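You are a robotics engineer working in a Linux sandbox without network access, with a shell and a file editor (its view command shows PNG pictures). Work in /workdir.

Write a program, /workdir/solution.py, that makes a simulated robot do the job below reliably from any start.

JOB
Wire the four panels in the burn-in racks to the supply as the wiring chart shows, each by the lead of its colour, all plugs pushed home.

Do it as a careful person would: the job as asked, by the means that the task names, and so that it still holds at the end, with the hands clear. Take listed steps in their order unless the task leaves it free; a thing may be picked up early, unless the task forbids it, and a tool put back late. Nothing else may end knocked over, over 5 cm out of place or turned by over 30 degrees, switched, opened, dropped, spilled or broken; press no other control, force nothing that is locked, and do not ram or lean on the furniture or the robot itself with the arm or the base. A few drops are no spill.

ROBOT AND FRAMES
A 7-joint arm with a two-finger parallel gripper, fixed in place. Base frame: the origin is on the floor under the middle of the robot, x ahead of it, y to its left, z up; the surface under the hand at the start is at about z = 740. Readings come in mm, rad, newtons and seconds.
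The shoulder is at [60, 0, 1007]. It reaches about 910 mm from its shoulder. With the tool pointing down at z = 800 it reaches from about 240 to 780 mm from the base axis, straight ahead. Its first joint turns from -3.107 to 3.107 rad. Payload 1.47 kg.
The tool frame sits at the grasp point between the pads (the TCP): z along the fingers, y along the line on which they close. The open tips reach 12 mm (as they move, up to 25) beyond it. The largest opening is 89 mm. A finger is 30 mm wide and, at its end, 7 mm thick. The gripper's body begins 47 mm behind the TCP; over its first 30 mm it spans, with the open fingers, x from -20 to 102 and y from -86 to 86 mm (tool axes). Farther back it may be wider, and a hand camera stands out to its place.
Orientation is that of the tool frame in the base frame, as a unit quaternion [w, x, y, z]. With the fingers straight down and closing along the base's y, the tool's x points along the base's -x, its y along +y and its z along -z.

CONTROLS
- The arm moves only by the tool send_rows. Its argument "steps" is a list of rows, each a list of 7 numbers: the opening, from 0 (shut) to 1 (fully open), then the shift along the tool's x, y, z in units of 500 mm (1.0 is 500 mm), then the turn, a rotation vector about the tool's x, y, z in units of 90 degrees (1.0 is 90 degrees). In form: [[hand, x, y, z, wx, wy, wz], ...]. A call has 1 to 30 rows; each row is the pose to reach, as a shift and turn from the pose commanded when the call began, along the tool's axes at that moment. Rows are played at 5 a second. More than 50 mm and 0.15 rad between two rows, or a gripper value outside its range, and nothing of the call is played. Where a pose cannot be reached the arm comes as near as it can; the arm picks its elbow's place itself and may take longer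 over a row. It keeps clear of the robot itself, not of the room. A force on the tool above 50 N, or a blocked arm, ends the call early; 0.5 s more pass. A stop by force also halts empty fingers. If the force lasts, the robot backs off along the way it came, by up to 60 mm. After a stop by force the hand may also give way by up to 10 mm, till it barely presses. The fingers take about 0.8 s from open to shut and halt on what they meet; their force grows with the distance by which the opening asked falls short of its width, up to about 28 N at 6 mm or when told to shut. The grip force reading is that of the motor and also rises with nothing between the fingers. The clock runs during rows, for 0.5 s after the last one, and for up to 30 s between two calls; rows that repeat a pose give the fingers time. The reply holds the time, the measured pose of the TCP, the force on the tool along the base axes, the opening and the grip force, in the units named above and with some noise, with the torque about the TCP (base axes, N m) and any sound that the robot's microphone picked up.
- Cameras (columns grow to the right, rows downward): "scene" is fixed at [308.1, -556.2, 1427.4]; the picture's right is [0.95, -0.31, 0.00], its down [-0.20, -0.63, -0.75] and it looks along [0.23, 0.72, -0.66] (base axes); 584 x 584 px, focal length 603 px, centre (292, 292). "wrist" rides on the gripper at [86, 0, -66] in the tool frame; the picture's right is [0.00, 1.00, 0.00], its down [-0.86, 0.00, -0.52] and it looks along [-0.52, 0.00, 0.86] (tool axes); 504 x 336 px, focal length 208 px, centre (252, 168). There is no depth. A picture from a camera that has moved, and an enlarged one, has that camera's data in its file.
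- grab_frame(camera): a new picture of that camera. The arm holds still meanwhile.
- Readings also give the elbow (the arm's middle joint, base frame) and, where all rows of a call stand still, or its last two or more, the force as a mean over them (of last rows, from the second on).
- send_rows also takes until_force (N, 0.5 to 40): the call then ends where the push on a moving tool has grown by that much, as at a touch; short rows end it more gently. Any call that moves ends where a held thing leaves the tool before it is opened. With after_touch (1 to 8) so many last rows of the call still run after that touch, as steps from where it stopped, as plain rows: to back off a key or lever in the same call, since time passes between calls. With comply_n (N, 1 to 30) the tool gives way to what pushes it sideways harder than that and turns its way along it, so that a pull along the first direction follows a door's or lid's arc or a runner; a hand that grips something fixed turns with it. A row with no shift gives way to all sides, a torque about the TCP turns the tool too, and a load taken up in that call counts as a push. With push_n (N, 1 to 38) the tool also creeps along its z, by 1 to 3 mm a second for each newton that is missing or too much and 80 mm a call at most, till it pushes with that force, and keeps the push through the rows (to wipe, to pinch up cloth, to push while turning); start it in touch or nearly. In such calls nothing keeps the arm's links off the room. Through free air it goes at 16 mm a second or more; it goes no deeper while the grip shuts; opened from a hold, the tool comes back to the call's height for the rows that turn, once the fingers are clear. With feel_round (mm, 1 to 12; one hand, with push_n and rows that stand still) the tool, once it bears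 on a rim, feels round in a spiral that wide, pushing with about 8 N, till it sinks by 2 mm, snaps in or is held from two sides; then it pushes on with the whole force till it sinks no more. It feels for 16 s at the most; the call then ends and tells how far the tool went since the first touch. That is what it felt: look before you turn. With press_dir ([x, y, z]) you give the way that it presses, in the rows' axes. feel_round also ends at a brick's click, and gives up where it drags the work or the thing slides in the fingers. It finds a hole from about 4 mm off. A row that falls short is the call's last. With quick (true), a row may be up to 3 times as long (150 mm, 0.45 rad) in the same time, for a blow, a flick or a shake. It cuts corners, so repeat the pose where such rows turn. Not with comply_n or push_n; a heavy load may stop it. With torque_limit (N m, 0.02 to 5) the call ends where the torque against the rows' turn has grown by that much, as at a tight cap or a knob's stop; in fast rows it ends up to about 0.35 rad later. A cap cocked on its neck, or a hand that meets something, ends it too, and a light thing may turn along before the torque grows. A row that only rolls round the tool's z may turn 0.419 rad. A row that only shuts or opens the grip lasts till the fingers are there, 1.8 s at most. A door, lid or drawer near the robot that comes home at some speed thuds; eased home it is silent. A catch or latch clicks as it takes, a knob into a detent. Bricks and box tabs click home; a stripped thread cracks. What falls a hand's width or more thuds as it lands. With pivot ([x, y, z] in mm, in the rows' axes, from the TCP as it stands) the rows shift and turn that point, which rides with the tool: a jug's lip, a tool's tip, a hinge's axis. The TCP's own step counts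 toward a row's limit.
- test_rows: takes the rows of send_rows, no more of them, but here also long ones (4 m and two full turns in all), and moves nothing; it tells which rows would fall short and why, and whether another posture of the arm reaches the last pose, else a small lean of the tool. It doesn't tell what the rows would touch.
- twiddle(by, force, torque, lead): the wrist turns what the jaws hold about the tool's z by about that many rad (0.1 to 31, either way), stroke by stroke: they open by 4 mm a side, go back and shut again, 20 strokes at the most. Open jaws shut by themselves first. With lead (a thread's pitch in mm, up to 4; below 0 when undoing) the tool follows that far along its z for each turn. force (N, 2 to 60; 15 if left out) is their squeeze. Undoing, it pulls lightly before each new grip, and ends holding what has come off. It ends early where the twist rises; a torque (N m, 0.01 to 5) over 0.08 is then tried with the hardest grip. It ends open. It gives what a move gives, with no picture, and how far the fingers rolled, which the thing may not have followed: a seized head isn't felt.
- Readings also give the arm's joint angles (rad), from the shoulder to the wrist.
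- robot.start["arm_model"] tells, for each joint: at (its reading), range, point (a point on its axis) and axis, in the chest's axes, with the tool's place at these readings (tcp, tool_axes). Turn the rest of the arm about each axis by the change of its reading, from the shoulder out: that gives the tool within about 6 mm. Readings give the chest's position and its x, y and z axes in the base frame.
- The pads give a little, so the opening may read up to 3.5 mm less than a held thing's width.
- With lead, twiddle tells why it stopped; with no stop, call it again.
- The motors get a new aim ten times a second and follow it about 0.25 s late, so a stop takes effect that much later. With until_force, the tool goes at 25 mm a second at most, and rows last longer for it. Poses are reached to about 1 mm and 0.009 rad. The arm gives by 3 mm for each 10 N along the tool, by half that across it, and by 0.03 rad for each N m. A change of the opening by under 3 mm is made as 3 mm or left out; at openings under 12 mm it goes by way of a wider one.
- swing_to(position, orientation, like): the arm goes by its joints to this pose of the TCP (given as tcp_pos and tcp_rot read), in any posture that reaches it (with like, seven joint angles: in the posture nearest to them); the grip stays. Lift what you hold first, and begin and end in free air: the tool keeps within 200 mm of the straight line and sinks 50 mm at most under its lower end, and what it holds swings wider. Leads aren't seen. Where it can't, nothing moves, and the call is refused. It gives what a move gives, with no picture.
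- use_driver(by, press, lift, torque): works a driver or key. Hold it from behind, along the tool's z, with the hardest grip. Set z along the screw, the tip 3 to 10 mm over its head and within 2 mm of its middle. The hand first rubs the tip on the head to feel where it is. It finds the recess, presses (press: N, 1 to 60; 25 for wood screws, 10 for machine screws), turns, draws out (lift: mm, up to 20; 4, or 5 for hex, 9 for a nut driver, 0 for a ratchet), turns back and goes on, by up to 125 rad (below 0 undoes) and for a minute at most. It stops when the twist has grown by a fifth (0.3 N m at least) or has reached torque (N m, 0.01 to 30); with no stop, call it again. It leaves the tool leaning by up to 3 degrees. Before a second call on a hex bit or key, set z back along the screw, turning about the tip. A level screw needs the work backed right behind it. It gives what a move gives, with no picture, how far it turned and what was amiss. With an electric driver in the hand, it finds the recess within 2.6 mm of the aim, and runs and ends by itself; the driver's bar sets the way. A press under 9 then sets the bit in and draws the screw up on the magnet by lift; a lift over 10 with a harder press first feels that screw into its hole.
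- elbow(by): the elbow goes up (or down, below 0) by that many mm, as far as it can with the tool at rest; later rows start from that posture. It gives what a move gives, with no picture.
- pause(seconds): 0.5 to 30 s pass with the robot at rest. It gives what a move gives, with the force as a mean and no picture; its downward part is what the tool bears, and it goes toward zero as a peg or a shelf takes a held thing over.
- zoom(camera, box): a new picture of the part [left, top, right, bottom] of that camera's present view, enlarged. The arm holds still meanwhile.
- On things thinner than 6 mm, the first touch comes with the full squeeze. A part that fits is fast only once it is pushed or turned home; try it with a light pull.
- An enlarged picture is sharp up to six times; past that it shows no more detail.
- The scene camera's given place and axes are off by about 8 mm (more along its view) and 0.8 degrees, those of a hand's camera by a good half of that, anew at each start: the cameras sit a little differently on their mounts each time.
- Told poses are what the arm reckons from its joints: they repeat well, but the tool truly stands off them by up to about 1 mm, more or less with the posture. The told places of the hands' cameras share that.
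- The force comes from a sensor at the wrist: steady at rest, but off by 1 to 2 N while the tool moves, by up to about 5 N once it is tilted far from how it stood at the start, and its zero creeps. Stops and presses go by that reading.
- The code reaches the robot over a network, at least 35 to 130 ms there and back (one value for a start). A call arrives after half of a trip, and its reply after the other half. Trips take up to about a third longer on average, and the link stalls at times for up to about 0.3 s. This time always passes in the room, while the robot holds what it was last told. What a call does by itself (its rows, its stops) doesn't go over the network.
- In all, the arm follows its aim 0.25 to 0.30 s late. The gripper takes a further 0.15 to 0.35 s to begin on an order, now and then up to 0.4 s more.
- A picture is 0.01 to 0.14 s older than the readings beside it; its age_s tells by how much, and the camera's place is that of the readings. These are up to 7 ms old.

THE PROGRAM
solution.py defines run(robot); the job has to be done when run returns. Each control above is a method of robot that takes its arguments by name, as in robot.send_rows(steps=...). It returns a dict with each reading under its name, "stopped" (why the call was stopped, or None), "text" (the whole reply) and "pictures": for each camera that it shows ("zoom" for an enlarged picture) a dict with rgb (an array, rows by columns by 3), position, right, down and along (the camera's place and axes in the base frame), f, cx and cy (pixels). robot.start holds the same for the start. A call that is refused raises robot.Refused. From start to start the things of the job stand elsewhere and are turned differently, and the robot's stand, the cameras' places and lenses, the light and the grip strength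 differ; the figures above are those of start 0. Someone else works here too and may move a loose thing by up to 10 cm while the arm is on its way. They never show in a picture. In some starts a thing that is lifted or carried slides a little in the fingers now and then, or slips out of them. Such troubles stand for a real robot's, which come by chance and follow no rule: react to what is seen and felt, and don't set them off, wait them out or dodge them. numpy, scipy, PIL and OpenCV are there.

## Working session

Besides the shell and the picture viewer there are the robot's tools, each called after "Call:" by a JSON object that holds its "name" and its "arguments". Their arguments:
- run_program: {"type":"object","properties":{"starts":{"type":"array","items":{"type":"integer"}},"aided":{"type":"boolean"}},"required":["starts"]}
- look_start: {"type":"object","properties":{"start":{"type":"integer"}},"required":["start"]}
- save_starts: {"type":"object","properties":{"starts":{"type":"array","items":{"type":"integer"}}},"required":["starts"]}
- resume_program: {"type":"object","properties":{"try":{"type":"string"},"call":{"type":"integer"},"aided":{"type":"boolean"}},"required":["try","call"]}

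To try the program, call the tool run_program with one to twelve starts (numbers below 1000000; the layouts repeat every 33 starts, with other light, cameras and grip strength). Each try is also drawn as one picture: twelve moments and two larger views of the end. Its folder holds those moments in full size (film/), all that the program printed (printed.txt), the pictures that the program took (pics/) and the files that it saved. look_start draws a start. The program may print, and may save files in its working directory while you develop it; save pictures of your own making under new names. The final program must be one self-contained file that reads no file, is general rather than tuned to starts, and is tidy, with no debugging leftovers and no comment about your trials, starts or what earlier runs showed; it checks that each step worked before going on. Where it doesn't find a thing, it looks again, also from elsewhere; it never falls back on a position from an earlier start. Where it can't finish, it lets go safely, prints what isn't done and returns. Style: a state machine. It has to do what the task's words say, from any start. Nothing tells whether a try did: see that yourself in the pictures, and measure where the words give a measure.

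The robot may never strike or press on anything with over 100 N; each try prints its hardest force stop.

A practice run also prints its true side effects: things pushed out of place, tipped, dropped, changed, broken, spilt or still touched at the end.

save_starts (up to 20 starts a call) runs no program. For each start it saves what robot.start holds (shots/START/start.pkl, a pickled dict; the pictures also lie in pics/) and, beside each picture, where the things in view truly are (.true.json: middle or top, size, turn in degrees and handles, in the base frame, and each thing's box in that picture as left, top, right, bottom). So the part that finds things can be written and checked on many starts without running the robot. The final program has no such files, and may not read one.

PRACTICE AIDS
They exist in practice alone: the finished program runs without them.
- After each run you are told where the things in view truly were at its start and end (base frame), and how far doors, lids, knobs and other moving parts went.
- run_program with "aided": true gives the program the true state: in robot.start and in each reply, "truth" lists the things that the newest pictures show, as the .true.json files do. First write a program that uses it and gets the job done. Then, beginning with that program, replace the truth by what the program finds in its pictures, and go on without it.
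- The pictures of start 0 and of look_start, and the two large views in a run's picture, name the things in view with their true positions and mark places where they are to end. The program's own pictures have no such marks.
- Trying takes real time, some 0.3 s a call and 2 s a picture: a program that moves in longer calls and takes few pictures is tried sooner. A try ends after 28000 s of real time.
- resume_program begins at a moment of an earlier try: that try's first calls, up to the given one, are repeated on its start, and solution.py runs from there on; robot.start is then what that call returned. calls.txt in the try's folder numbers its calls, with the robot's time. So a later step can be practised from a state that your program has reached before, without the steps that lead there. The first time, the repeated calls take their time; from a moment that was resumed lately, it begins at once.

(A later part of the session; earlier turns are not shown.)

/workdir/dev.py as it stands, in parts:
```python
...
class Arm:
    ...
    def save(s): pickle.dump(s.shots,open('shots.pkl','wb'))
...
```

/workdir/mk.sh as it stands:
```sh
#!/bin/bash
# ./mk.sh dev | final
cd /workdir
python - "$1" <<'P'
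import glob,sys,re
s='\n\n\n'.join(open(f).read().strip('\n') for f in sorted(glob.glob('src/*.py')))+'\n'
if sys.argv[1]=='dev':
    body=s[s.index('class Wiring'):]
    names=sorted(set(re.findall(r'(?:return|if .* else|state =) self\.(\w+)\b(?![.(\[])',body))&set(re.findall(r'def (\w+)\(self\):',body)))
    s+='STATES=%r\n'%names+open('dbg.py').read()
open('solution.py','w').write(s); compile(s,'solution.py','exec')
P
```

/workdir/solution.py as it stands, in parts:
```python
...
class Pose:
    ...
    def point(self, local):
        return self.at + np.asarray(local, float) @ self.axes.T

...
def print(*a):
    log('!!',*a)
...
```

```bash
cd /workdir; cat dbg.py sm.py cl.py ov.py; ./mk.sh dev; wc -l solution.py
```

```text
# ======== development only
import pickle, time
np.set_printoptions(precision=1, suppress=True, linewidth=200)
LOG=[]; LINES=[]; CALLS=[]; CAP=700
class Stop(BaseException): pass
_print=print
def log(*a):
    LINES.append(' '.join(str(x) for x in a))
def print(*a):
    log('!!',*a)
class Spy:
    def __init__(s,r): s.r=r; s.start=r.start; s.Refused=r.Refused; s.n=0; s.truth={}; s.tag=''; s.last=r.start; s.npic=0
    def __getattr__(s,name):
        f=getattr(s.r,name)
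        def call(**k):
            if s.n>=CAP: raise Stop()
            s.n+=1
            try: d=f(**k)
            except s.Refused as e:
                s.n-=1; CALLS.append((s.n,s.tag,name,k,None)); log('      #%d REFUSED'%s.n,name,str(e)[:40],np.array(k.get('position',[])),np.round(s.last['joint angles'],1),np.round(k.get('like',[]),1)); raise
            CALLS.append((s.n,s.tag,name,k,{a:b for a,b in d.items() if a not in('pictures','truth')}))
            if 'tcp_pos' in d: s.last=d
            t=d.get('truth')
            if t: s.truth={x['name']:x for x in (t['things'] if isinstance(t,dict) else t)}
            for c,p in (d.get('pictures') or {}).items():
                LOG.append(dict(p,n=s.n,tag=s.tag,tcp=s.last['tcp_pos'],rot=s.last['tcp_rot'],w=s.last['gripper_width'],truth=s.truth,held=W.held and (W.held.at,W.held.axes),task=W.task and W.task.name,mount=(W.arm.mount.error.at,W.arm.mount.error.axes)))
            if d.get('heard') not in(None,'snap') or (d.get('stopped') and 'until_force' not in k and 'feel_round' not in k): log('      #%d'%s.n,'heard',d.get('heard'),(d.get('stopped') or '')[:150],d['wrist_force'])
            if name=='swing_to':
                dq=np.array(d['joint angles'])-k['like']
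                if np.abs(dq).max()>0.3: log('      #%d swing dq'%s.n,dq,np.array(k['like']))
            if name in('send_rows','swing_to'):
                extra=[l for l in d['text'].split('\n') if l.split(':')[0] not in('clock','tcp_pos','tcp_rot','wrist_force','wrist_torque','gripper_width','grasp_force','joint angles','elbow','chest position','chest axes',"joints allow a turn about the tool's z of",'stops so far','mean force','heard','stopped','truth')]; extra=[e[:110] for e in extra]
                if extra and not d['stopped']: log('      #%d'%s.n,str(extra)[:120],np.round(d['joint angles'],1))
            return d
        return call
def pdiff(a,b):
    return '%s %s'%(a.local(b.at),np.degrees(rotvec(a.axes.T@b.axes)))
_fit=fit_plug
def fit_plug(finders,shape,pose,spread):
    r=_fit(finders,shape,pose,spread)
    if W.robot.tag not in('search',) and list(spread)!=[3,2.5,0,0,0,8]: log('      fit#%d'%W.robot.n,shape.kind,shape.width,'%.2f %.2f'%(r.contrast,r.coloured),pdiff(pose,r.pose))
    LOG[-1].setdefault('fits',[]).append((shape.kind,shape.width,pose.at,pose.axes,r.pose.at,r.pose.axes,r.contrast,r.coloured))
    return r
SHOTS=0
def shots(s):
    s.arm.picture(); v=View(s.robot.start['pictures']['scene'],Mount()); u=np.clip(v.project(s.task.socket.at+[0,0,30]),60,524).astype(int)
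    s.robot.zoom(camera='scene',box=[int(u[0])-60,int(u[1])-60,int(u[0])+60,int(u[1])+60])
def wrap(name):
    f=getattr(Wiring,name)
    def g(s):
        s.robot.tag=name; n=s.robot.n
        if name not in('choose',): log('#%d %s %s'%(n,name,s.task.name if s.task and name in('locate','search','tow') else ''))
        if name=='release' and s.task.kind=='flat' and SHOTS: shots(s)
        try:
            r=f(s)
            if name=='release' and s.task.kind=='flat' and SHOTS: shots(s)
        finally:
            if name=='survey' and s.tasks: log('   mount',s.arm.mount.error.at,[t.socket.at for t in s.tasks[::4]])
            if name=='locate' and s.plug and s.task.seen: 
                t=s.robot.truth.get('%s %s plug'%(s.task.kind,s.task.colour))
                log('   at',s.plug.pose.at,'yaw %.0f'%yaw_of(s.plug.pose.axes[:,0]),t and (t['centre'],t['yaw']),s.plug.shape.width,'tilt',s.task.plan and round(np.degrees(np.arccos(min(1,-s.task.plan.grip.axes[2,2])))))
            if name=='grasp': log('   width',s.arm.width)
        return r
    g.__name__=name; setattr(Wiring,name,g)
for _n in STATES: wrap(_n)
def run(robot):
    global W
    W=Wiring(Spy(robot)); t=time.process_time()
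    try: W.run()
    except Stop: log('!! CAP')
    except Exception:
        import traceback; log(traceback.format_exc()); _print('CRASH',traceback.format_exc()[-200:])
    finally:
        pickle.dump(LOG,open('log.pkl','wb')); pickle.dump(CALLS,open('calls.pkl','wb')); open('log.txt','w').write('\n'.join(LINES)+'\n')
    _print('done',sum(t.done for t in W.tasks),'fails',[t.failures for t in W.tasks],'calls',W.robot.n,'clock',W.robot.last['clock'],'cpu %.0f'%(time.process_time()-t))

_pt=plan_tow
def plan_tow(arm,task,grip,plug,cl):
    r=_pt(arm,task,grip,plug,cl); log('   pinch',grip.at,'plug',plug,'to',r and r[-1].at); return r
_pl=plan_lay_down
def plan_lay_down(*a):
    r=_pl(*a); log('   lay',r[0].at,round(yaw_of(r[0].axes[:,0])),len(r[1])); return r
_cov=covered
def covered(f,p):
    r=_cov(f,p)
    if r: log('   covered')
    return r
_cr=crowded
def crowded(f,p):
    r=_cr(f,p)
    if r: log('   crowded')
    return r
_grip=Arm.grip
def grip(s,o):
    _grip(s,o)
    if o==0 and W.robot.tag=='tow': log('   pinched',s.width,s.pose.at,W.robot.last['grasp_force'])
Arm.grip=grip
"""sm.py RUN [starts]: short account"""
import sys,glob,re
run=int(sys.argv[1]); ds=sorted(glob.glob(f'runs/{run:03d}_start*'),key=lambda d:int(d.split('start')[1]))
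for d in ds:
    if sys.argv[2:] and d.split('start')[1] not in sys.argv[2:]: continue
    print('==',d.split('start')[1]); cur=''; n=''
    for l in open(d+'/log.txt'):
        l=l.rstrip()
        m=re.match(r'#(\d+) (\w+) ?(.*)',l)
        if m:
            n=m[1]
            if m[3]: cur=re.sub(r' lead to (channel|panel) ','',m[3])
            if m[2] in('tow','lay_down'): print(' ',n,cur,m[2].upper())
        elif l.startswith('!!') and 'chart:' not in l or re.search('REFUSED|Traceback|Error|pop|thud|covered|swing dq|left the|limit|blocked|felt|press2',l): print(' ',n,cur,re.sub(' +',' ',l.strip())[:170])
"""cl.py RUN START from to"""
import pickle,sys,numpy as np
np.set_printoptions(precision=1,suppress=True,linewidth=200)
for n,tag,name,k,r in pickle.load(open(f'runs/{int(sys.argv[1]):03d}_start{sys.argv[2]}/calls.pkl','rb')):
    if int(sys.argv[3])<=n<=int(sys.argv[4]) and (r is None or 'tcp_pos' in r):
        if r is None: print(n,'REFUSED',np.array(k.get('position',[]))); continue
        st=np.array(k['steps'][-1]) if 'steps' in k else None
        print(n,name[:5],'' if st is None else '%d %s %s'%(len(k['steps']),st[1:4]*500,st[4:]*90),[a for a in k if a not in('steps','position','orientation','like','press_dir','pivot')] or '','->',np.array(r['tcp_pos']),np.array(r['wrist_force']),r['gripper_width'],r.get('heard') or '',(r['stopped'] or '')[:45])
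"""ov.py RUN START n1 n2 ... : crops of the pictures of these calls with the best fit"""
import sys
from lib import *
from tools import mont
def loadlog(run,start): return pickle.load(open(glob.glob(f'runs/{int(run):03d}_start{start}')[0]+'/log.pkl','rb'))
def viewof(p):
    m=Mount(); m.error=Pose(*p['mount']); return View(p,m)
def shape_of(kind,w): return ROUND if kind=='round' else FLAT if w==15 else FLAT_ON_EDGE
def crop(p,fits,size=372,mm=34,raw=False):
    v=viewof(p); im=np.clip(v.rgb*min(2.5,225/np.percentile(v.rgb,99.5)),0,255).astype(np.uint8)
    if not fits or raw:
        im=cv2.resize(im,(size,size*2//3),interpolation=cv2.INTER_AREA); cv2.putText(im,str(p['n']),(4,16),0,0.5,(0,255,255)); return im
    f=max(fits,key=lambda f:f[6]); sh=shape_of(f[0],f[1]); P=Pose(f[4],f[5]); P0=Pose(f[2],f[3])
    c=v.project(P.at); k=size/(2*mm*v.pixels_per_mm(P.at))
    im=cv2.warpAffine(im,np.array([[k,0,size/2-k*c[0]],[0,k,size/2-k*c[1]]]),(size,size),flags=cv2.INTER_CUBIC)
    for Q,col in ((P0,(0,255,255)),(P,(255,0,255))):
        for q in v.project(Q.point(sh.outline(v,Q)[0])): cv2.circle(im,tuple(int(round(a)) for a in (q-c)*k+size/2),1,col,-1)
    cv2.putText(im,'%d %s%d %.2f %.2f'%(p['n'],f[0],f[1],f[6],f[7]),(4,16),0,0.5,(0,255,255)); return im
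if __name__=='__main__':
    L=loadlog(sys.argv[1],sys.argv[2]); ims=[]
    for a in sys.argv[3:]:
        n=int(a.rstrip('r')); i=max(k for k,p in enumerate(L) if p['n']<=n); p=L[i]
        fits=p.get('fits') or (L[i+1].get('fits') if p['tag']=='locate' and i+1<len(L) and L[i+1]['tag']=='locate' else None)
        ims.append(crop(p,fits,raw=a.endswith('r')))
    mont(ims,'v/a.png',min(4,len(ims)))
1524 solution.py
```

Call:
{"name": "run_program", "arguments": {"starts": [0,1,2,4,5,7], "aided": true}}

```text
start 0: the program ran to its end; ended at 923 s after 700 calls; force stops 2, the hardest at 50 N; side effects: none; picture: runs/022_start0/film.png
truly, at the start (base frame, mm): red test lead middle [572.0, 33.0, 742.0]; flat red plug middle [533.0, -225.0, 746.0], turned -122.0 degrees; round red plug middle [609.0, 292.0, 746.0], turned -7.0 degrees; yellow test lead middle [483.0, 270.0, 742.0]; flat yellow plug middle [524.0, 527.0, 746.0], turned -150.0 degrees; round yellow plug middle [442.0, 11.0, 746.0], turned -7.0 degrees; blue test lead middle [481.0, 99.0, 742.0]; flat blue plug middle [430.0, -157.0, 746.0], turned -135.0 degrees; round blue plug middle [532.0, 356.0, 746.0], turned -10.0 degrees; white test lead middle [595.0, 208.0, 743.0]; flat white plug middle [567.0, 464.0, 746.0], turned 15.0 degrees; round white plug middle [677.0, -38.0, 746.0], turned -160.0 degrees
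truly, at the end (base frame, mm): red test lead middle [569.0, 54.0, 760.0]; flat red plug middle [525.0, -145.0, 746.0], turned -143.0 degrees; round red plug middle [642.0, 59.0, 780.0], turned -103.0 degrees; yellow test lead middle [543.0, 302.0, 756.0]; flat yellow plug middle [620.0, 471.0, 775.0], turned 49.0 degrees; round yellow plug middle [639.0, 107.0, 780.0], turned 29.0 degrees; blue test lead middle [497.0, 81.0, 752.0]; flat blue plug middle [432.0, -148.0, 746.0], turned 169.0 degrees; round blue plug middle [642.0, 154.0, 780.0], turned -93.0 degrees; white test lead middle [543.0, 284.0, 757.0]; flat white plug middle [627.0, 422.0, 778.0], turned -150.0 degrees; round white plug middle [642.0, 202.0, 780.0], turned -92.0 degrees
done 4 fails [0, 0, 0, 0, 0, 6, 1, 0] calls 700 clock 922.4 cpu 44

start 1: the program ran to its end; ended at 890 s after 700 calls; force stops 0; side effects: none; picture: runs/022_start1/film.png
truly, at the start (base frame, mm): red test lead middle [425.0, 108.0, 742.0]; flat red plug middle [464.0, -150.0, 746.0], turned -97.0 degrees; round red plug middle [386.0, 368.0, 746.0], turned 10.0 degrees; yellow test lead middle [495.0, 115.0, 742.0]; flat yellow plug middle [495.0, 376.0, 746.0], turned -136.0 degrees; round yellow plug middle [495.0, -147.0, 746.0], turned 1.0 degrees; blue test lead middle [558.0, -59.0, 742.0]; flat blue plug middle [498.0, -312.0, 746.0], turned -102.0 degrees; round blue plug middle [623.0, 195.0, 746.0], turned -12.0 degrees; white test lead middle [557.0, 95.0, 743.0]; flat white plug middle [567.0, 356.0, 746.0], turned -131.0 degrees; round white plug middle [554.0, -167.0, 746.0], turned -22.0 degrees
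truly, at the end (base frame, mm): red test lead middle [562.0, -96.0, 783.0]; flat red plug middle [685.0, -174.0, 789.0], turned 90.0 degrees; round red plug middle [642.0, 9.0, 780.0], turned -67.0 degrees; yellow test lead middle [631.0, 244.0, 786.0]; flat yellow plug middle [685.0, 435.0, 789.0], turned 91.0 degrees; round yellow plug middle [642.0, 56.0, 780.0], turned 93.0 degrees; blue test lead middle [617.0, 6.0, 805.0]; flat blue plug middle [585.0, -16.0, 747.0], turned -56.0 degrees; round blue plug middle [623.0, 169.0, 755.0], turned 143.0 degrees; white test lead middle [571.0, 247.0, 786.0]; flat white plug middle [685.0, 353.0, 789.0], turned -89.0 degrees; round white plug middle [642.0, 152.0, 780.0], turned 98.0 degrees
done 6 fails [0, 0, 0, 6, 0, 0, 0, 1] calls 700 clock 889.8 cpu 42

start 2: the program ran to its end; ended at 872 s after 700 calls; force stops 0; side effects: none; picture: runs/022_start2/film.png
truly, at the start (base frame, mm): red test lead middle [439.0, 38.0, 742.0]; flat red plug middle [447.0, -223.0, 746.0], turned -104.0 degrees; round red plug middle [430.0, 300.0, 746.0], turned 4.0 degrees; yellow test lead middle [474.0, 180.0, 742.0]; flat yellow plug middle [462.0, 439.0, 746.0], turned -102.0 degrees; round yellow plug middle [497.0, -79.0, 746.0], turned 5.0 degrees; blue test lead middle [538.0, 97.0, 743.0]; flat blue plug middle [518.0, -155.0, 746.0], turned -82.0 degrees; round blue plug middle [542.0, 344.0, 746.0], turned 12.0 degrees; white test lead middle [554.0, 182.0, 742.0]; flat white plug middle [550.0, 443.0, 746.0], turned -103.0 degrees; round white plug middle [559.0, -80.0, 746.0], turned 3.0 degrees; terminal block middle [513.0, -568.0, 764.0], turned -90.0 degrees
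truly, at the end (base frame, mm): red test lead middle [568.0, -113.0, 788.0]; flat red plug middle [685.0, -174.0, 789.0], turned 88.0 degrees; round red plug middle [642.0, 8.0, 780.0], turned -88.0 degrees; yellow test lead middle [656.0, 245.0, 776.0]; flat yellow plug middle [686.0, 435.0, 791.0], turned 90.0 degrees; round yellow plug middle [642.0, 56.0, 780.0], turned 99.0 degrees; blue test lead middle [648.0, -23.0, 762.0]; flat blue plug middle [727.0, -202.0, 774.0], turned -165.0 degrees; round blue plug middle [642.0, 104.0, 781.0], turned -110.0 degrees; white test lead middle [633.0, 184.0, 778.0]; flat white plug middle [685.0, 353.0, 790.0], turned 91.0 degrees; round white plug middle [642.0, 152.0, 780.0], turned 95.0 degrees; wiring chart middle [887.0, 80.0, 908.0], turned -93.0 degrees
done 7 fails [0, 0, 0, 0, 0, 0, 6, 0] calls 700 clock 871.9 cpu 37

start 4: the program ran to its end; ended at 848 s after 700 calls; force stops 0; side effects: none; picture: runs/022_start4/film.png
truly, at the start (base frame, mm): red test lead middle [494.0, -10.0, 743.0]; flat red plug middle [543.0, -266.0, 746.0], turned 102.0 degrees; round red plug middle [454.0, 247.0, 746.0], turned 0.0 degrees; yellow test lead middle [479.0, 66.0, 742.0]; flat yellow plug middle [494.0, 326.0, 746.0], turned -115.0 degrees; round yellow plug middle [471.0, -195.0, 746.0], turned -1.0 degrees; blue test lead middle [520.0, 163.0, 744.0]; flat blue plug middle [550.0, -95.0, 747.0], turned 12.0 degrees; round blue plug middle [517.0, 425.0, 746.0], turned -179.0 degrees; white test lead middle [575.0, 216.0, 742.0]; flat white plug middle [565.0, 476.0, 746.0], turned -116.0 degrees; round white plug middle [585.0, -46.0, 746.0], turned 4.0 degrees
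truly, at the end (base frame, mm): red test lead middle [589.0, 13.0, 802.0]; flat red plug middle [685.0, -124.0, 789.0], turned 90.0 degrees; round red plug middle [642.0, 59.0, 780.0], turned -95.0 degrees; yellow test lead middle [604.0, 291.0, 797.0]; flat yellow plug middle [685.0, 484.0, 790.0], turned 91.0 degrees; round yellow plug middle [641.0, 108.0, 780.0], turned 94.0 degrees; blue test lead middle [623.0, -17.0, 799.0]; flat blue plug middle [685.0, -206.0, 789.0], turned 90.0 degrees; round blue plug middle [642.0, 154.0, 780.0], turned 90.0 degrees; white test lead middle [570.0, 250.0, 759.0]; flat white plug middle [664.0, 381.0, 775.0], turned 75.0 degrees; round white plug middle [642.0, 202.0, 780.0], turned 94.0 degrees
done 7 fails [0, 0, 0, 0, 0, 5, 0, 0] calls 700 clock 847.9 cpu 51

start 5: the program ran to its end; ended at 850 s after 700 calls; force stops 0; side effects: none; picture: runs/022_start5/film.png
truly, at the start (base frame, mm): red test lead middle [560.0, 0.0, 742.0]; flat red plug middle [601.0, -254.0, 746.0], turned -89.0 degrees; round red plug middle [496.0, 252.0, 746.0], turned 11.0 degrees; yellow test lead middle [506.0, 132.0, 742.0]; flat yellow plug middle [467.0, 389.0, 746.0], turned -116.0 degrees; round yellow plug middle [551.0, -125.0, 746.0], turned 6.0 degrees; blue test lead middle [583.0, 19.0, 744.0]; flat blue plug middle [485.0, -215.0, 746.0], turned 151.0 degrees; round blue plug middle [625.0, 266.0, 746.0], turned 6.0 degrees; white test lead middle [584.0, 189.0, 742.0]; flat white plug middle [558.0, 448.0, 746.0], turned -96.0 degrees; round white plug middle [611.0, -71.0, 746.0], turned 8.0 degrees; terminal block middle [563.0, -518.0, 764.0], turned -90.0 degrees; striped relay middle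 [615.0, -516.0, 764.0], turned -90.0 degrees; heat sink middle [667.0, -520.0, 775.0], turned -90.0 degrees; pink kitting pad middle [615.0, -568.0, 749.0], turned -90.0 degrees
truly, at the end (base frame, mm): red test lead middle [639.0, 14.0, 793.0]; flat red plug middle [735.0, -125.0, 789.0], turned 90.0 degrees; round red plug middle [692.0, 58.0, 780.0], turned -89.0 degrees; yellow test lead middle [658.0, 282.0, 786.0]; flat yellow plug middle [735.0, 484.0, 790.0], turned 91.0 degrees; round yellow plug middle [692.0, 106.0, 780.0], turned 98.0 degrees; blue test lead middle [690.0, -11.0, 792.0]; flat blue plug middle [735.0, -206.0, 789.0], turned 89.0 degrees; round blue plug middle [692.0, 154.0, 780.0], turned 91.0 degrees; white test lead middle [640.0, 247.0, 765.0]; flat white plug middle [755.0, 399.0, 778.0], turned 99.0 degrees; round white plug middle [692.0, 202.0, 780.0], turned 97.0 degrees
done 7 fails [0, 0, 0, 0, 0, 6, 0, 0] calls 700 clock 849.5 cpu 45

start 7: the program ran to its end; ended at 482 s after 416 calls; force stops 0; side effects: none; picture: runs/022_start7/film.png
truly, at the start (base frame, mm): red test lead middle [477.0, 47.0, 743.0]; flat red plug middle [466.0, -212.0, 746.0], turned -120.0 degrees; round red plug middle [460.0, 307.0, 746.0], turned -11.0 degrees; yellow test lead middle [468.0, 235.0, 742.0]; flat yellow plug middle [525.0, 487.0, 746.0], turned -117.0 degrees; round yellow plug middle [410.0, -17.0, 746.0], turned -9.0 degrees; blue test lead middle [560.0, 36.0, 742.0]; flat blue plug middle [534.0, -223.0, 746.0], turned -100.0 degrees; round blue plug middle [587.0, 297.0, 746.0], turned -4.0 degrees; white test lead middle [539.0, 156.0, 743.0]; flat white plug middle [525.0, 416.0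, 746.0], turned -115.0 degrees; round white plug middle [554.0, -106.0, 747.0], turned -29.0 degrees; wiring chart middle [888.0, 133.0, 908.0], turned -90.0 degrees
truly, at the end (base frame, mm): red test lead middle [588.0, 12.0, 804.0]; flat red plug middle [685.0, -125.0, 790.0], turned 91.0 degrees; round red plug middle [642.0, 58.0, 781.0], turned -132.0 degrees; yellow test lead middle [616.0, 291.0, 791.0]; flat yellow plug middle [684.0, 485.0, 790.0], turned 90.0 degrees; round yellow plug middle [642.0, 106.0, 780.0], turned 100.0 degrees; blue test lead middle [646.0, -22.0, 782.0]; flat blue plug middle [685.0, -206.0, 789.0], turned 90.0 degrees; round blue plug middle [642.0, 154.0, 780.0], turned -97.0 degrees; white test lead middle [613.0, 239.0, 782.0]; flat white plug middle [685.0, 403.0, 789.0], turned 90.0 degrees; round white plug middle [642.0, 201.0, 780.0], turned 105.0 degrees; wiring chart middle [888.0, 133.0, 908.0], turned -90.0 degrees
done 8 fails [0, 0, 0, 0, 0, 0, 1, 0] calls 416 clock 481.4 cpu 25
```

```bash
cd /workdir; python sm.py 22 | cut -c1-175
```

```text
== 0
  200 yellowA felt [-3. -1.1 0.2] [-1.4 1.4 -0.1] []
  200 yellowA #220 heard snap stopped in row 1: the force on the tool passed its limit at 50 N (the readings are from after the stop); the commanded pose is now the measured o
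  200 yellowA press2 [ 0.2 -1.5 0.5] [-1.3 2.4 0.8] ['snap']
  260 blueD #261 heard pop [-1.7, -1.3, -1.3]
  260 blueD #262 heard None the force on the tool passed its limit at 50 N (the readings are from after the stop); the commanded pose is now the measured one [0.1, 2.2, -0.4]
  260 blueD #262 swing dq [ 0.1 0.2 0. -0.4 0.3 0. -0.2] [ 0.2 0.4 0. 2. -0. 0.8 2. ]
  260 blueD !! locate: a move ended early: the force on the tool passed its limit at 50 N (the readings are from after the stop); the commanded pose is now the measured one
  265 blueD !! inspect: the white lead to panel B has come out
  313 whiteB !! search: the plug for the white lead to panel B is not seen on the bench
  343 whiteB TOW
  393 whiteB !! search: the plug for the white lead to panel B is not seen on the bench
  421 whiteB TOW
  421 whiteB !! tow: the lead does not come freely
  450 whiteB !! search: the plug for the white lead to panel B is not seen on the bench
  478 whiteB TOW
  478 whiteB !! tow: the lead does not come freely
  504 whiteB !! search: the plug for the white lead to panel B is not seen on the bench
  532 whiteB TOW
  532 whiteB !! tow: the lead does not come freely
  558 whiteB !! search: the plug for the white lead to panel B is not seen on the bench
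  587 whiteB TOW
  587 whiteB !! tow: the lead does not come freely
  614 whiteB #615 heard pop [0.7, 0.3, -0.7]
  633 whiteB !! search: the plug for the white lead to panel B is not seen on the bench
  661 whiteB TOW
  661 whiteB !! tow: no free piece of the lead is in sight
  676 whiteB !! inspect: the yellow lead to panel A has come out
  700 yellowA !! CAP
== 1
  146 blue2 TOW
  196 blue2 felt [4.6 8.1 8.2] [-0.7 -0.4 -0.3] []
  196 blue2 press2 [5.8 8. 6.4] [-0.8 -0.4 -0.3] []
  196 blue2 !! insert: the plug did not snap in; it stayed -5.7 mm short
  225 blue2 TOW
  254 blue2 TOW
  433 redC LAY_DOWN
  471 redC #475 heard pop [-1.4, -0.6, -0.9]
  471 redC #486 heard pop [-1.3, -1.2, -0.6]
  471 redC !! inspect: the blue lead to panel D has come out
  521 redC !! inspect: the blue lead to channel 2 has come out
  557 blue2 !! search: the plug for the blue lead to channel 2 is not seen on the bench
  589 blue2 TOW
  589 blue2 !! tow: the free piece of the lead is not found again
  606 blue2 !! search: the plug for the blue lead to channel 2 is not seen on the bench
  639 blue2 TOW
  639 blue2 !! tow: the free piece of the lead is not found again
  656 blue2 !! search: the plug for the blue lead to channel 2 is not seen on the bench
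  688 blue2 TOW
  688 blue2 !! CAP
== 2
  231 whiteB felt [-4.5 0.3 2. ] [-0.5 1.8 -2.2] []
  231 whiteB press2 [-0.5 0.3 2.4] [-0.7 2. -2.3] ['snap']
  276 blueD felt [-2. -0.5 1.8] [0.3 0.5 0.5] []
  276 blueD press2 [-0.4 -0.5 2.1] [0.2 0.6 0.5] []
  276 blueD !! insert: the plug did not snap in; it stayed 0.1 mm short
  308 blueD LAY_DOWN
  337 blueD felt [-0.6 1.1 0.7] [-0.5 0.2 -0.1] ['snap']
  337 blueD press2 [-0.5 1.1 0.7] [-0.4 0.1 -0. ] ['snap']
  386 redC felt [0.2 1.2 1.1] [ 2.1 0.6 -0.5] ['snap']
  386 redC press2 [0.2 1.2 1.1] [ 2.2 0.6 -0.5] ['snap']
  402 redC #404 heard pop [0.8, 0.6, 0.8]
  402 redC !! inspect: the blue lead to panel D has come out
  464 blueD !! search: the plug for the blue lead to panel D is not seen on the bench
  494 blueD TOW
  494 blueD !! tow: no free piece of the lead is in sight
  509 blueD !! search: the plug for the blue lead to panel D is not seen on the bench
  538 blueD TOW
  538 blueD !! tow: no free piece of the lead is in sight
  553 blueD !! search: the plug for the blue lead to panel D is not seen on the bench
  582 blueD TOW
  582 blueD !! tow: no free piece of the lead is in sight
  597 blueD !! search: the plug for the blue lead to panel D is not seen on the bench
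  626 blueD TOW
  626 blueD !! tow: no free piece of the lead is in sight
  641 blueD !! search: the plug for the blue lead to panel D is not seen on the bench
  670 blueD TOW
  670 blueD !! tow: no free piece of the lead is in sight
  685 blueD !! CAP
== 4
  219 whiteB TOW
  288 whiteB #290 heard pop [0.2, -0.5, -0.7]
  290 whiteB !! inspect: the white lead to panel B has come out
  415 whiteB !! locate: what lies there does not look like a plug
  456 whiteB !! search: the plug for the white lead to panel B is not seen on the bench
  490 whiteB TOW
  490 whiteB !! tow: the lead does not come freely
  582 whiteB !! locate: what lies there does not look like a plug
  692 whiteB !! locate: what lies there does not look like a plug
  697 whiteB !! CAP
== 5
  0  !! survey: the chart or some sockets could not be made out
  284 blueD #285 heard pop [-0.1, 0.5, 0.2]
  308 blueD press [1. 0.1 0.3] [-0.3 0.2 -0.3] ['pop', 'snap']
  322 blueD !! inspect: the white lead to panel B has come out
  356 whiteB !! search: the plug for the white lead to panel B is not seen on the bench
  387 whiteB TOW
  387 whiteB !! tow: the free piece of the lead is not found again
  436 whiteB !! search: the plug for the white lead to panel B is not seen on the bench
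  466 whiteB TOW
  466 whiteB !! tow: the free piece of the lead is not found again
  482 whiteB !! search: the plug for the white lead to panel B is not seen on the bench
  510 whiteB TOW
  510 whiteB !! tow: the free piece of the lead is not found again
  526 whiteB !! search: the plug for the white lead to panel B is not seen on the bench
  555 whiteB TOW
  555 whiteB !! tow: the free piece of the lead is not found again
  571 whiteB !! search: the plug for the white lead to panel B is not seen on the bench
  599 whiteB TOW
  599 whiteB !! tow: the free piece of the lead is not found again
  615 whiteB !! search: the plug for the white lead to panel B is not seen on the bench
  644 whiteB TOW
  644 whiteB !! tow: the free piece of the lead is not found again
  660 whiteB !! search: the plug for the white lead to panel B is not seen on the bench
  688 whiteB TOW
  688 whiteB !! CAP
== 7
  279 blueD felt [-1.7 0.1 -0.2] [ 0.2 0.3 -1.9] []
  279 blueD press2 [ 0.2 -0.3 -0.2] [ 0. 0.4 -1.9] []
  279 blueD !! insert: the plug did not snap in; it stayed -0.4 mm short
  311 blueD LAY_DOWN
```

```bash
cd /workdir; for a in "0 254 263" "2 398 405" "4 284 291" "5 278 286" "1 468 476"; do echo "== $a"; python cl.py 22 $a | cut -c1-170; done; ls runs/022_start0 runs/022_start0/film
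```

```text
== 0 254 263
254 send_ 1 [2.2 1.2 2.7] [0. 0. 0.]  -> [686.7 382.2 803.8] [-5.1 -2.  19.1] 15.2  
255 send_ 1 [2.2 1.2 2.7] [0. 0. 0.]  -> [686.4 382.1 803.6] [-5.8 -2.9 22.4] 15.2  
256 send_ 1 [2.5 1.4 2.5] [0. 0. 0.]  -> [685.3 382.3 797.1] [-1.7  0.8 18.5] 15.2 snap 
257 send_ 1 [-11.4  -4.9 -12.4] [0. 0. 0.]  -> [685.6 382.7 797.4] [0.3 2.  1.1] 15.2  
258 send_ 3 [0. 0. 0.] [0. 0. 0.]  -> [685.3 381.9 797.6] [-1.7 -1.4  0.7] 26.8  
259 send_ 7 [-28.7  -0.2 -40.9] [0. 0. 0.]  -> [685.4 381.8 845.2] [-0.5 -1.3 -5.1] 26.8  
260 send_ 1 [-1.4  0.1 -1.9] [-0.  -0.3 -0.1]  -> [685.7 382.5 848.4] [-0.7 -1.5 -4.8] 26.8  
261 swing   -> [684.9 382.6 871.1] [-1.7 -1.3 -1.3] 26.8 pop 
262 swing   -> [639.4 245.9 847.2] [ 0.1  2.2 -0.4] 26.8  the force on the tool passed its limit at 50 
263 send_ 3 [0. 0. 0.] [0. 0. 0.]  -> [639.4 245.9 847.3] [ 0.  -0.4  0.4] 26.8  
== 2 398 405
398 send_ 1 [ -8.9   5.1 -17.6] [0. 0. 0.]  -> [ 685.6 -156.5  802.3] [ 2.5 -1.7 -0.9] 15.2  
399 send_ 3 [0. 0. 0.] [0. 0. 0.] ['push_n', 'feel_round'] -> [ 685.7 -156.2  797.7] [ 1.6 -2.1 -0.3] 15.2 snap stopped in row 3: it sank and bears again, or
400 send_ 1 [0. 0. 0.] [0. 0. 0.]  -> [ 685.7 -156.2  797.7] [ 1.2 -1.4 -0.1] 15.2  
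401 send_ 3 [0. 0. 0.] [0. 0. 0.]  -> [ 685.6 -156.2  797.8] [ 0.8 -1.2 -0.2] 27.0  
402 send_ 10 [  0.   0. -75.] [0. 0. 0.]  -> [ 685.9 -123.7  864.9] [ 0.6 -2.2 -1.1] 27.0  
403 swing   -> [ 677.4 -112.8  879.3] [ 0.4 -2.5 -1.6] 27.0  
404 swing   -> [654.6 -48.4 887.8] [0.8 0.6 0.8] 27.0 pop 
405 swing   -> [590.5  54.4 883.6] [0.5 1.  1.7] 27.0  
== 4 284 291
284 send_ 1 [2.5 1.1 2.5] [0. 0. 0.]  -> [685.4 382.6 800.4] [-1.2  0.  15.9] 15.0  
285 send_ 1 [2.  0.3 2.9] [0. 0. 0.]  -> [685.4 382.5 800.3] [-3.4 -1.2 19.5] 15.0  
286 send_ 1 [2.3 1.1 2.6] [0. 0. 0.]  -> [685.3 382.4 800. ] [-3.4 -1.2 23.2] 15.0  
287 send_ 1 [2.3 1.1 2.6] [0. 0. 0.]  -> [685.  382.2 797.9] [-0.5  0.3 23.8] 15.0 snap 
288 send_ 1 [-15.4  -5.7 -17.3] [0. 0. 0.]  -> [685.7 382.7 798.6] [ 2.9  2.4 -0.1] 15.0  
289 send_ 3 [0. 0. 0.] [0. 0. 0.]  -> [685.2 382.  798.4] [ 0.6 -0.2 -0.6] 26.9  
290 send_ 7 [-28.5  -0.1 -41.1] [0. 0. 0.]  -> [684.8 382.3 847.1] [ 0.2 -0.5 -0.7] 26.9 pop 
291 swing   -> [684.4 381.3 904.5] [-0.1 -1.1 -1.7] 26.9  
== 5 278 286
278 send_ 1 [2.2 0.7 2.7] [0. 0. 0.]  -> [735.7 382.2 802.8] [-5.3 -1.2 12. ] 14.8  
279 send_ 1 [2.7 1.6 2.4] [0. 0. 0.]  -> [735.4 382.  802.5] [-2.6 -0.1 13.9] 14.8  
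280 send_ 1 [2.4 0.7 2.6] [0. 0. 0.]  -> [734.8 381.9 797.4] [ 0.5  2.1 11.7] 14.8 snap 
281 send_ 1 [-8.2 -3.1 -9. ] [0. 0. 0.]  -> [735.1 382.2 797.7] [-0.2  1.9  1.6] 14.8  
282 send_ 3 [0. 0. 0.] [0. 0. 0.]  -> [734.4 381.6 797.8] [-0.7  1.3  0.9] 26.9  
283 send_ 7 [-28.9   0.1 -40.8] [0. 0. 0.]  -> [734.3 381.9 845.1] [ 0.3  0.1 -3.7] 26.9  
284 send_ 1 [-1.3 -0.1 -2.4] [-0.2 -0.3 -0. ]  -> [734.9 381.8 848.6] [ 0.6  0.7 -3.8] 26.9  
285 swing   -> [734.  381.2 895.3] [-0.1  0.5  0.2] 26.9 pop 
286 swing   -> [637.7 122.9 854.8] [-0.2  0.3  0.2] 26.9  
== 1 468 476
468 send_ 1 [ 1.8 -1.   3. ] [0. 0. 0.]  -> [ 684.9 -155.9  798.6] [ 0.3 -0.9 10. ] 15.2 snap 
469 send_ 1 [-5.3  2.7 -7.7] [0. 0. 0.]  -> [ 685.2 -156.1  798.8] [-0.3 -0.6  0.8] 15.2  
470 send_ 3 [0. 0. 0.] [0. 0. 0.]  -> [ 684.9 -156.2  798.6] [-1.5 -0.6 -0.3] 26.9  
471 send_ 10 [  0.   0. -75.] [0. 0. 0.]  -> [ 684.8 -123.9  866.7] [-1.3 -0.4 -0.8] 26.9  
472 swing   -> [ 676.6 -111.5  881.4] [-1.7 -0.7 -1. ] 26.9  
473 swing   -> [652.7 -47.6 888.2] [-1.2 -0.8 -0.9] 26.9  
474 swing   -> [590.2  55.1 883.9] [-0.7 -1.8 -1.1] 26.9  
475 send_ 3 [0. 0. 0.] [0. 0. 0.]  -> [590.   55.6 883.7] [-1.4 -0.6 -0.9] 88.8 pop 
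runs/022_start0:
calls.pkl
calls.txt
film
film.png
log.pkl
log.txt
pics
printed.txt
solution.py

runs/022_start0/film:
00_0s.png
01_35s.png
02_71s.png
03_107s.png
04_150s.png
05_209s.png
06_329s.png
07_456s.png
08_596s.png
09_698s.png
10_817s.png
11_923s.png
```

View /workdir/runs/022_start7/film.png

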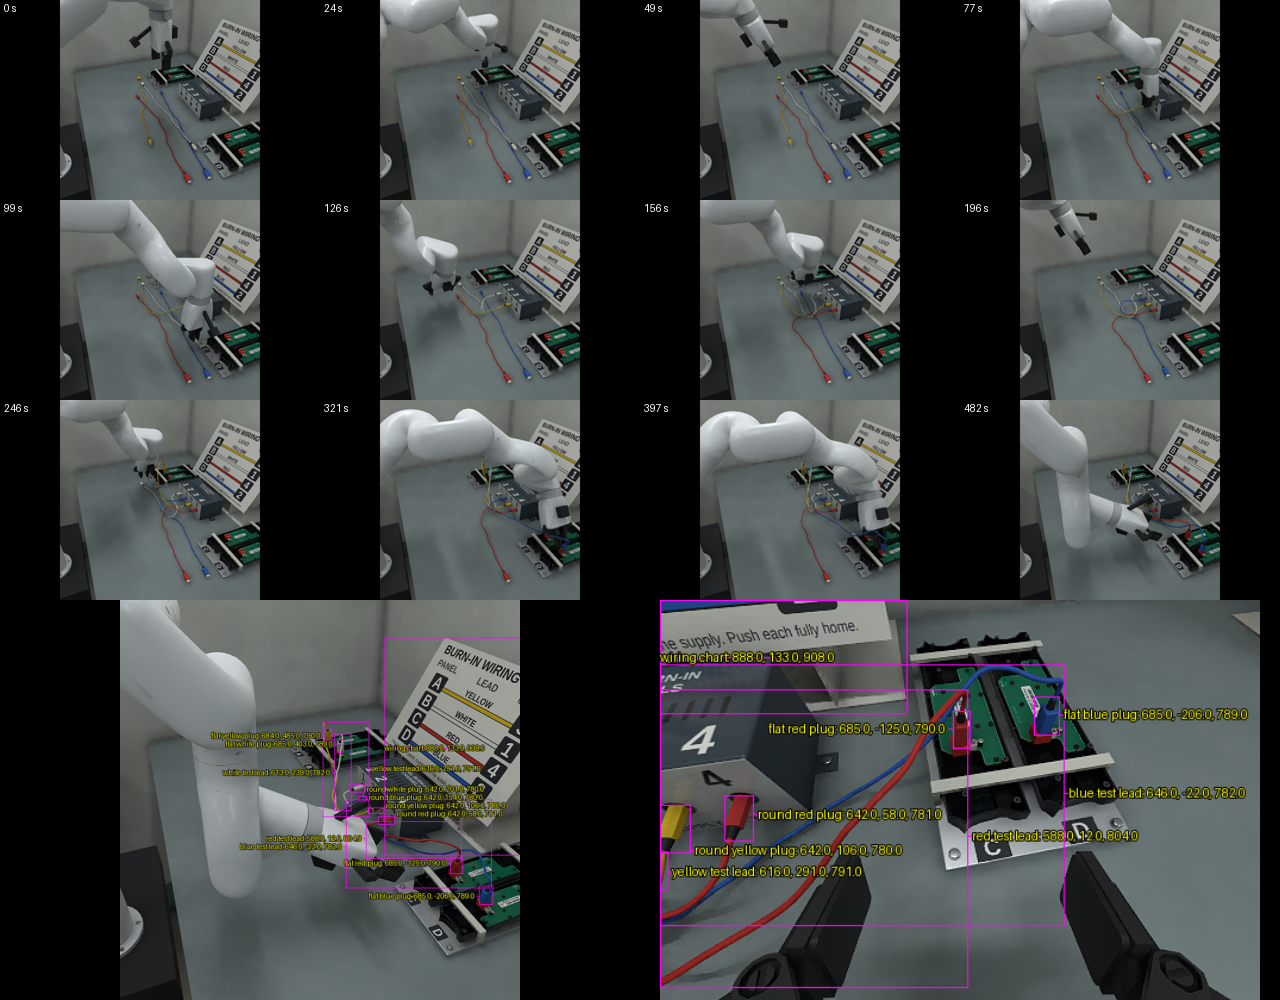

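```bash
cd /workdir; cat > exp_look.py <<'E'
import numpy as np, pickle
from PIL import Image
def run(robot):
    ims=[]
    def shot(at):
        w=robot.grab_frame(camera='wrist')['pictures']['wrist']['rgb']
        s=S
        d=np.array(at)-s['position']; u=s['cx']+s['f']*(d@s['right'])/(d@s['along']); v=s['cy']+s['f']*(d@s['down'])/(d@s['along'])
        h=75; u=int(np.clip(u,h,584-h)); v=int(np.clip(v,h,584-h))
        z=robot.zoom(camera='scene',box=[u-h,v-h,u+h,v+h])['pictures']['zoom']['rgb']
        a=Image.new('RGB',(420,700)); a.paste(Image.fromarray(np.uint8(w)).resize((420,280)),(0,0)); a.paste(Image.fromarray(np.uint8(z)).resize((420,420)),(0,280)); ims.append(a)
    S=robot.grab_frame(camera='scene')['pictures']['scene']
    at=np.array(robot.start['tcp_pos'])+[-20,0,30]
    op=robot.start['gripper_width']/89
    shot(at)
    for k in range(3):
        r=robot.send_rows(steps=[[op,0,0,-0.06*j/4,0,0,0] for j in range(1,5)],until_force=6)
        print(r['tcp_pos'],r['wrist_force'],r.get('heard'),(r['stopped'] or '')[:40])
        shot(at)
    m=Image.new('RGB',(420*len(ims),700))
    for k,a in enumerate(ims): m.paste(a,(420*k,0))
    m.point(lambda x:min(255,int(x*1.5))).save('m.png')
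E
cp exp_look.py solution.py; sed -n 256,262p runs/022_start0/calls.txt | cut -c1-100
```

```text
256 313.9 s send_rows
257 314.7 s send_rows
258 316.3 s send_rows
259 318.5 s send_rows
260 319.4 s send_rows
261 320.4 s swing_to
262 321.9 s swing_to
```

Call:
{"name": "resume_program", "arguments": {"try": "022_start0", "call": 258}}

```text
start 0: the program ran to its end; ended at 322 s after 12 calls; force stops 1, the hardest at 50 N; side effects: burn yellow lead is still touched; burn white lead is still touched; picture: runs/023_start0/film.png
truly, at the start (base frame, mm): red test lead middle [572.0, 33.0, 742.0]; flat red plug middle [533.0, -225.0, 746.0], turned -122.0 degrees; round red plug middle [609.0, 292.0, 746.0], turned -7.0 degrees; yellow test lead middle [483.0, 270.0, 742.0]; flat yellow plug middle [524.0, 527.0, 746.0], turned -150.0 degrees; round yellow plug middle [442.0, 11.0, 746.0], turned -7.0 degrees; blue test lead middle [481.0, 99.0, 742.0]; flat blue plug middle [430.0, -157.0, 746.0], turned -135.0 degrees; round blue plug middle [532.0, 356.0, 746.0], turned -10.0 degrees; white test lead middle [595.0, 208.0, 743.0]; flat white plug middle [567.0, 464.0, 746.0], turned 15.0 degrees; round white plug middle [677.0, -38.0, 746.0], turned -160.0 degrees
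truly, at the end (base frame, mm): red test lead middle [576.0, 4.0, 754.0]; flat red plug middle [505.0, -209.0, 746.0], turned -151.0 degrees; round red plug middle [642.0, 58.0, 780.0], turned -86.0 degrees; yellow test lead middle [646.0, 287.0, 795.0]; flat yellow plug middle [686.0, 484.0, 790.0], turned 91.0 degrees; round yellow plug middle [642.0, 106.0, 780.0], turned 100.0 degrees; blue test lead middle [499.0, 82.0, 753.0]; flat blue plug middle [419.0, -145.0, 747.0], turned 167.0 degrees; round blue plug middle [642.0, 154.0, 780.0], turned -89.0 degrees; white test lead middle [605.0, 245.0, 785.0]; flat white plug middle [685.0, 403.0, 789.0], turned -89.0 degrees; round white plug middle [642.0, 202.0, 780.0], turned -91.0 degrees; wiring chart middle [882.0, 126.0, 908.0], turned -87.0 degrees
[683.6, 372.8, 815.9] [-0.9, 0.0, 0.7] None stopped in row 4: the force on the tool 
[682.5, 373.2, 816.6] [-1.5, -0.2, 0.7] None stopped in row 2: the force on the tool 
[682.7, 373.0, 816.4] [-1.6, -0.2, 0.7] None stopped in row 2: the force on the tool
```

Call:
{"name": "resume_program", "arguments": {"try": "022_start2", "call": 401}}

```text
start 2: the program ran to its end; ended at 524 s after 12 calls; force stops 0; side effects: burn blue lead is still touched; picture: runs/024_start2/film.png
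truly, at the start (base frame, mm): red test lead middle [439.0, 38.0, 742.0]; flat red plug middle [447.0, -223.0, 746.0], turned -104.0 degrees; round red plug middle [430.0, 300.0, 746.0], turned 4.0 degrees; yellow test lead middle [474.0, 180.0, 742.0]; flat yellow plug middle [462.0, 439.0, 746.0], turned -102.0 degrees; round yellow plug middle [497.0, -79.0, 746.0], turned 5.0 degrees; blue test lead middle [538.0, 97.0, 743.0]; flat blue plug middle [518.0, -155.0, 746.0], turned -82.0 degrees; round blue plug middle [542.0, 344.0, 746.0], turned 12.0 degrees; white test lead middle [554.0, 182.0, 742.0]; flat white plug middle [550.0, 443.0, 746.0], turned -103.0 degrees; round white plug middle [559.0, -80.0, 746.0], turned 3.0 degrees; terminal block middle [513.0, -568.0, 764.0], turned -90.0 degrees
truly, at the end (base frame, mm): red test lead middle [568.0, -113.0, 788.0]; flat red plug middle [685.0, -174.0, 789.0], turned 88.0 degrees; round red plug middle [642.0, 8.0, 780.0], turned -88.0 degrees; yellow test lead middle [657.0, 245.0, 777.0]; flat yellow plug middle [686.0, 435.0, 791.0], turned 90.0 degrees; round yellow plug middle [642.0, 56.0, 780.0], turned 98.0 degrees; blue test lead middle [653.0, -51.0, 805.0]; flat blue plug middle [686.0, -251.0, 790.0], turned -90.0 degrees; round blue plug middle [642.0, 104.0, 781.0], turned -110.0 degrees; white test lead middle [634.0, 183.0, 778.0]; flat white plug middle [685.0, 353.0, 790.0], turned 91.0 degrees; round white plug middle [642.0, 152.0, 780.0], turned 95.0 degrees; wiring chart middle [887.0, 80.0, 908.0], turned -93.0 degrees
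[686.1, -143.3, 824.6] [0.7, -1.4, -0.9] None 
[686.2, -130.3, 851.7] [0.8, -1.5, -0.7] None 
[686.4, -117.9, 878.5] [0.4, -3.2, -1.5] None
```

View /workdir/runs/023_start0/m.png

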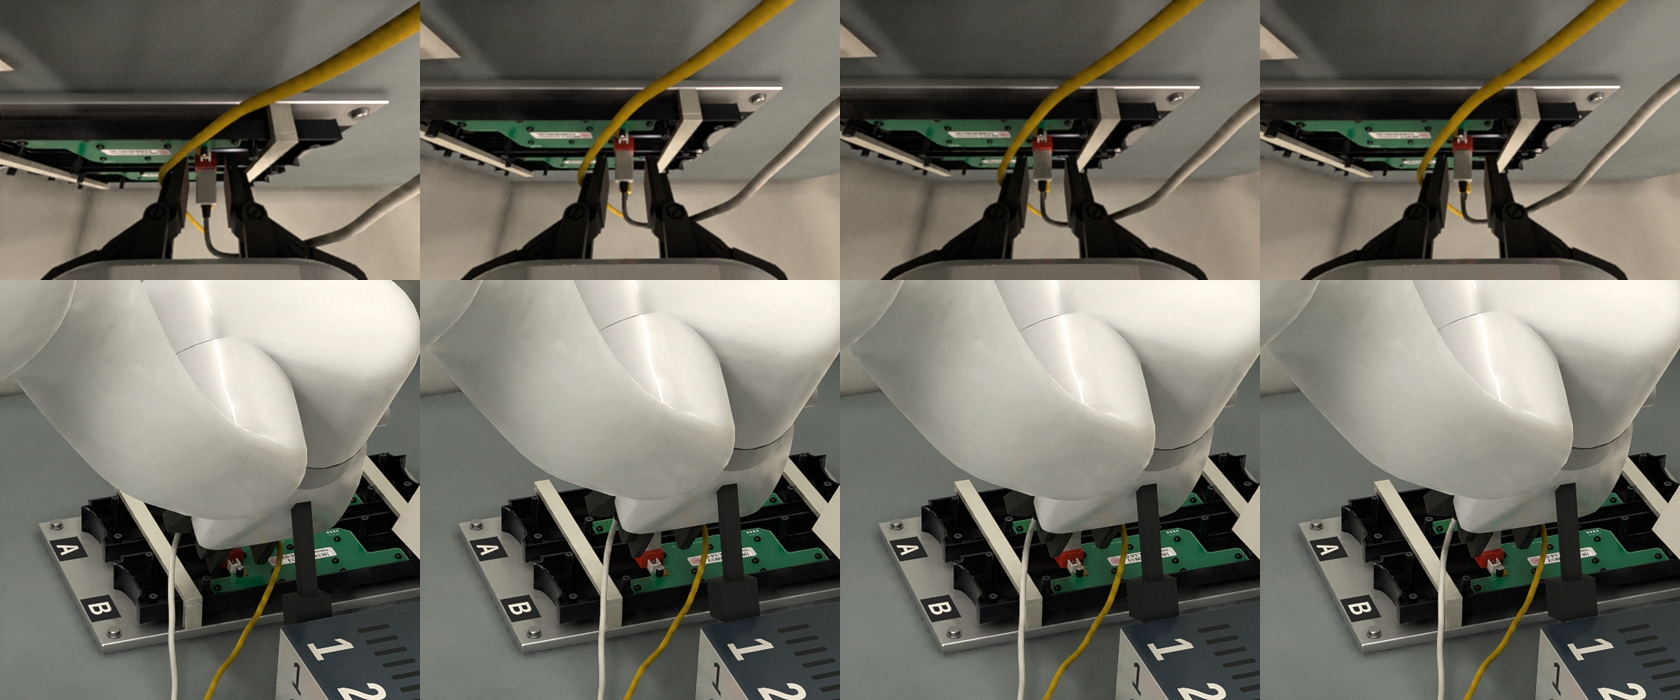

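View /workdir/runs/024_start2/m.png

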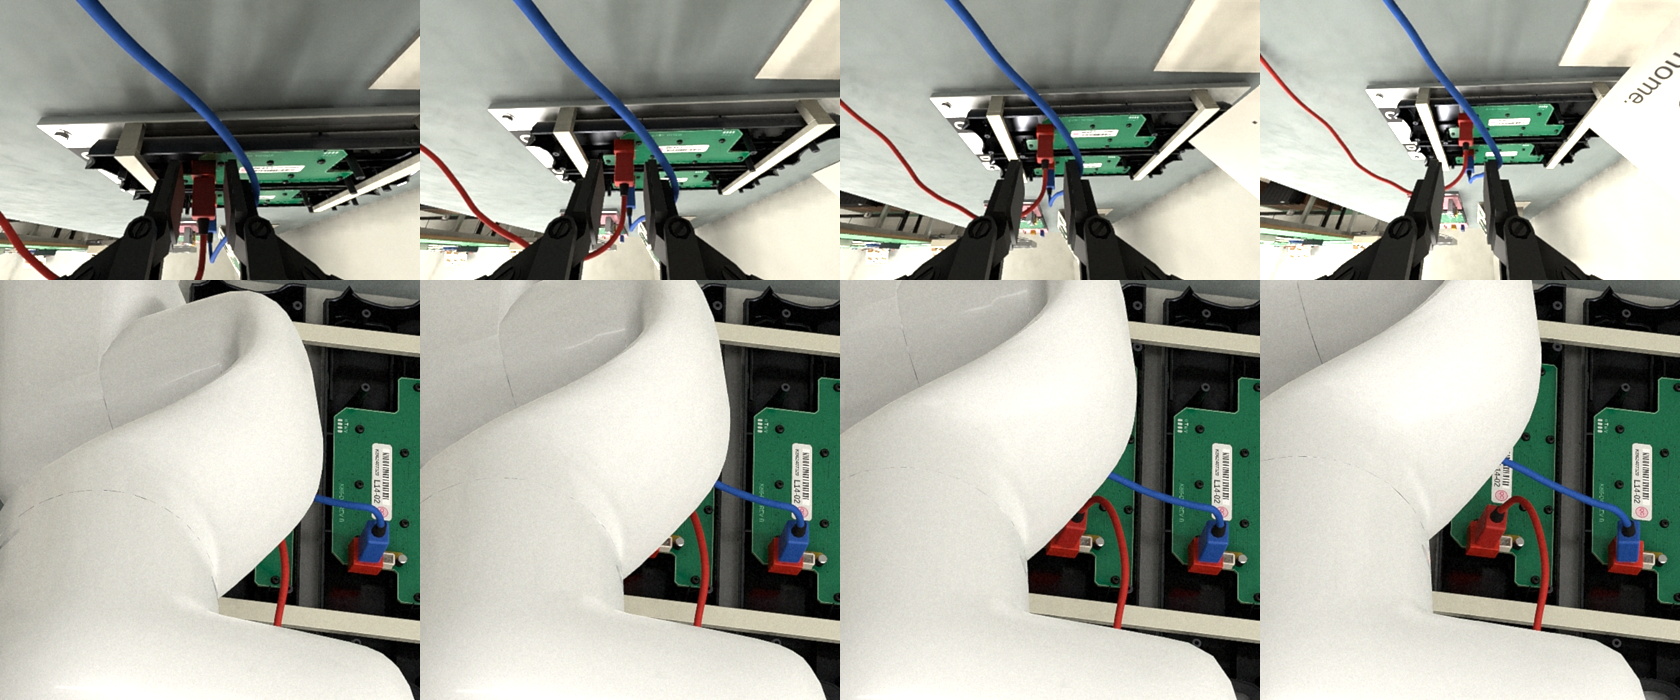

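```bash
cd /workdir; cat > exp_look2.py <<'E'
import numpy as np, pickle
from PIL import Image
def run(robot):
    ims=[]
    op=robot.start['gripper_width']/89
    def shot():
        w=robot.zoom(camera='wrist',box=[200,150,400,336])['pictures']['zoom']['rgb']
        ims.append(Image.fromarray(np.uint8(w)).resize((500,465)))
    shot()
    for k in range(5):
        r=robot.send_rows(steps=[[op,0,0,-0.04*j/2,0,0,0] for j in range(1,3)]+[[op,0,0,-0.04,0,0,0]]*2)
        print(r['tcp_pos'],r['wrist_force'],r.get('heard'),(r['stopped'] or '')[:40])
        shot()
    m=Image.new('RGB',(1500,930))
    for k,a in enumerate(ims): m.paste(a,(500*(k%3),465*(k//3)))
    m.point(lambda x:int(255*(x/255)**0.55)).save('m.png')
E
cp exp_look2.py solution.py
```

```text
(no output)
```

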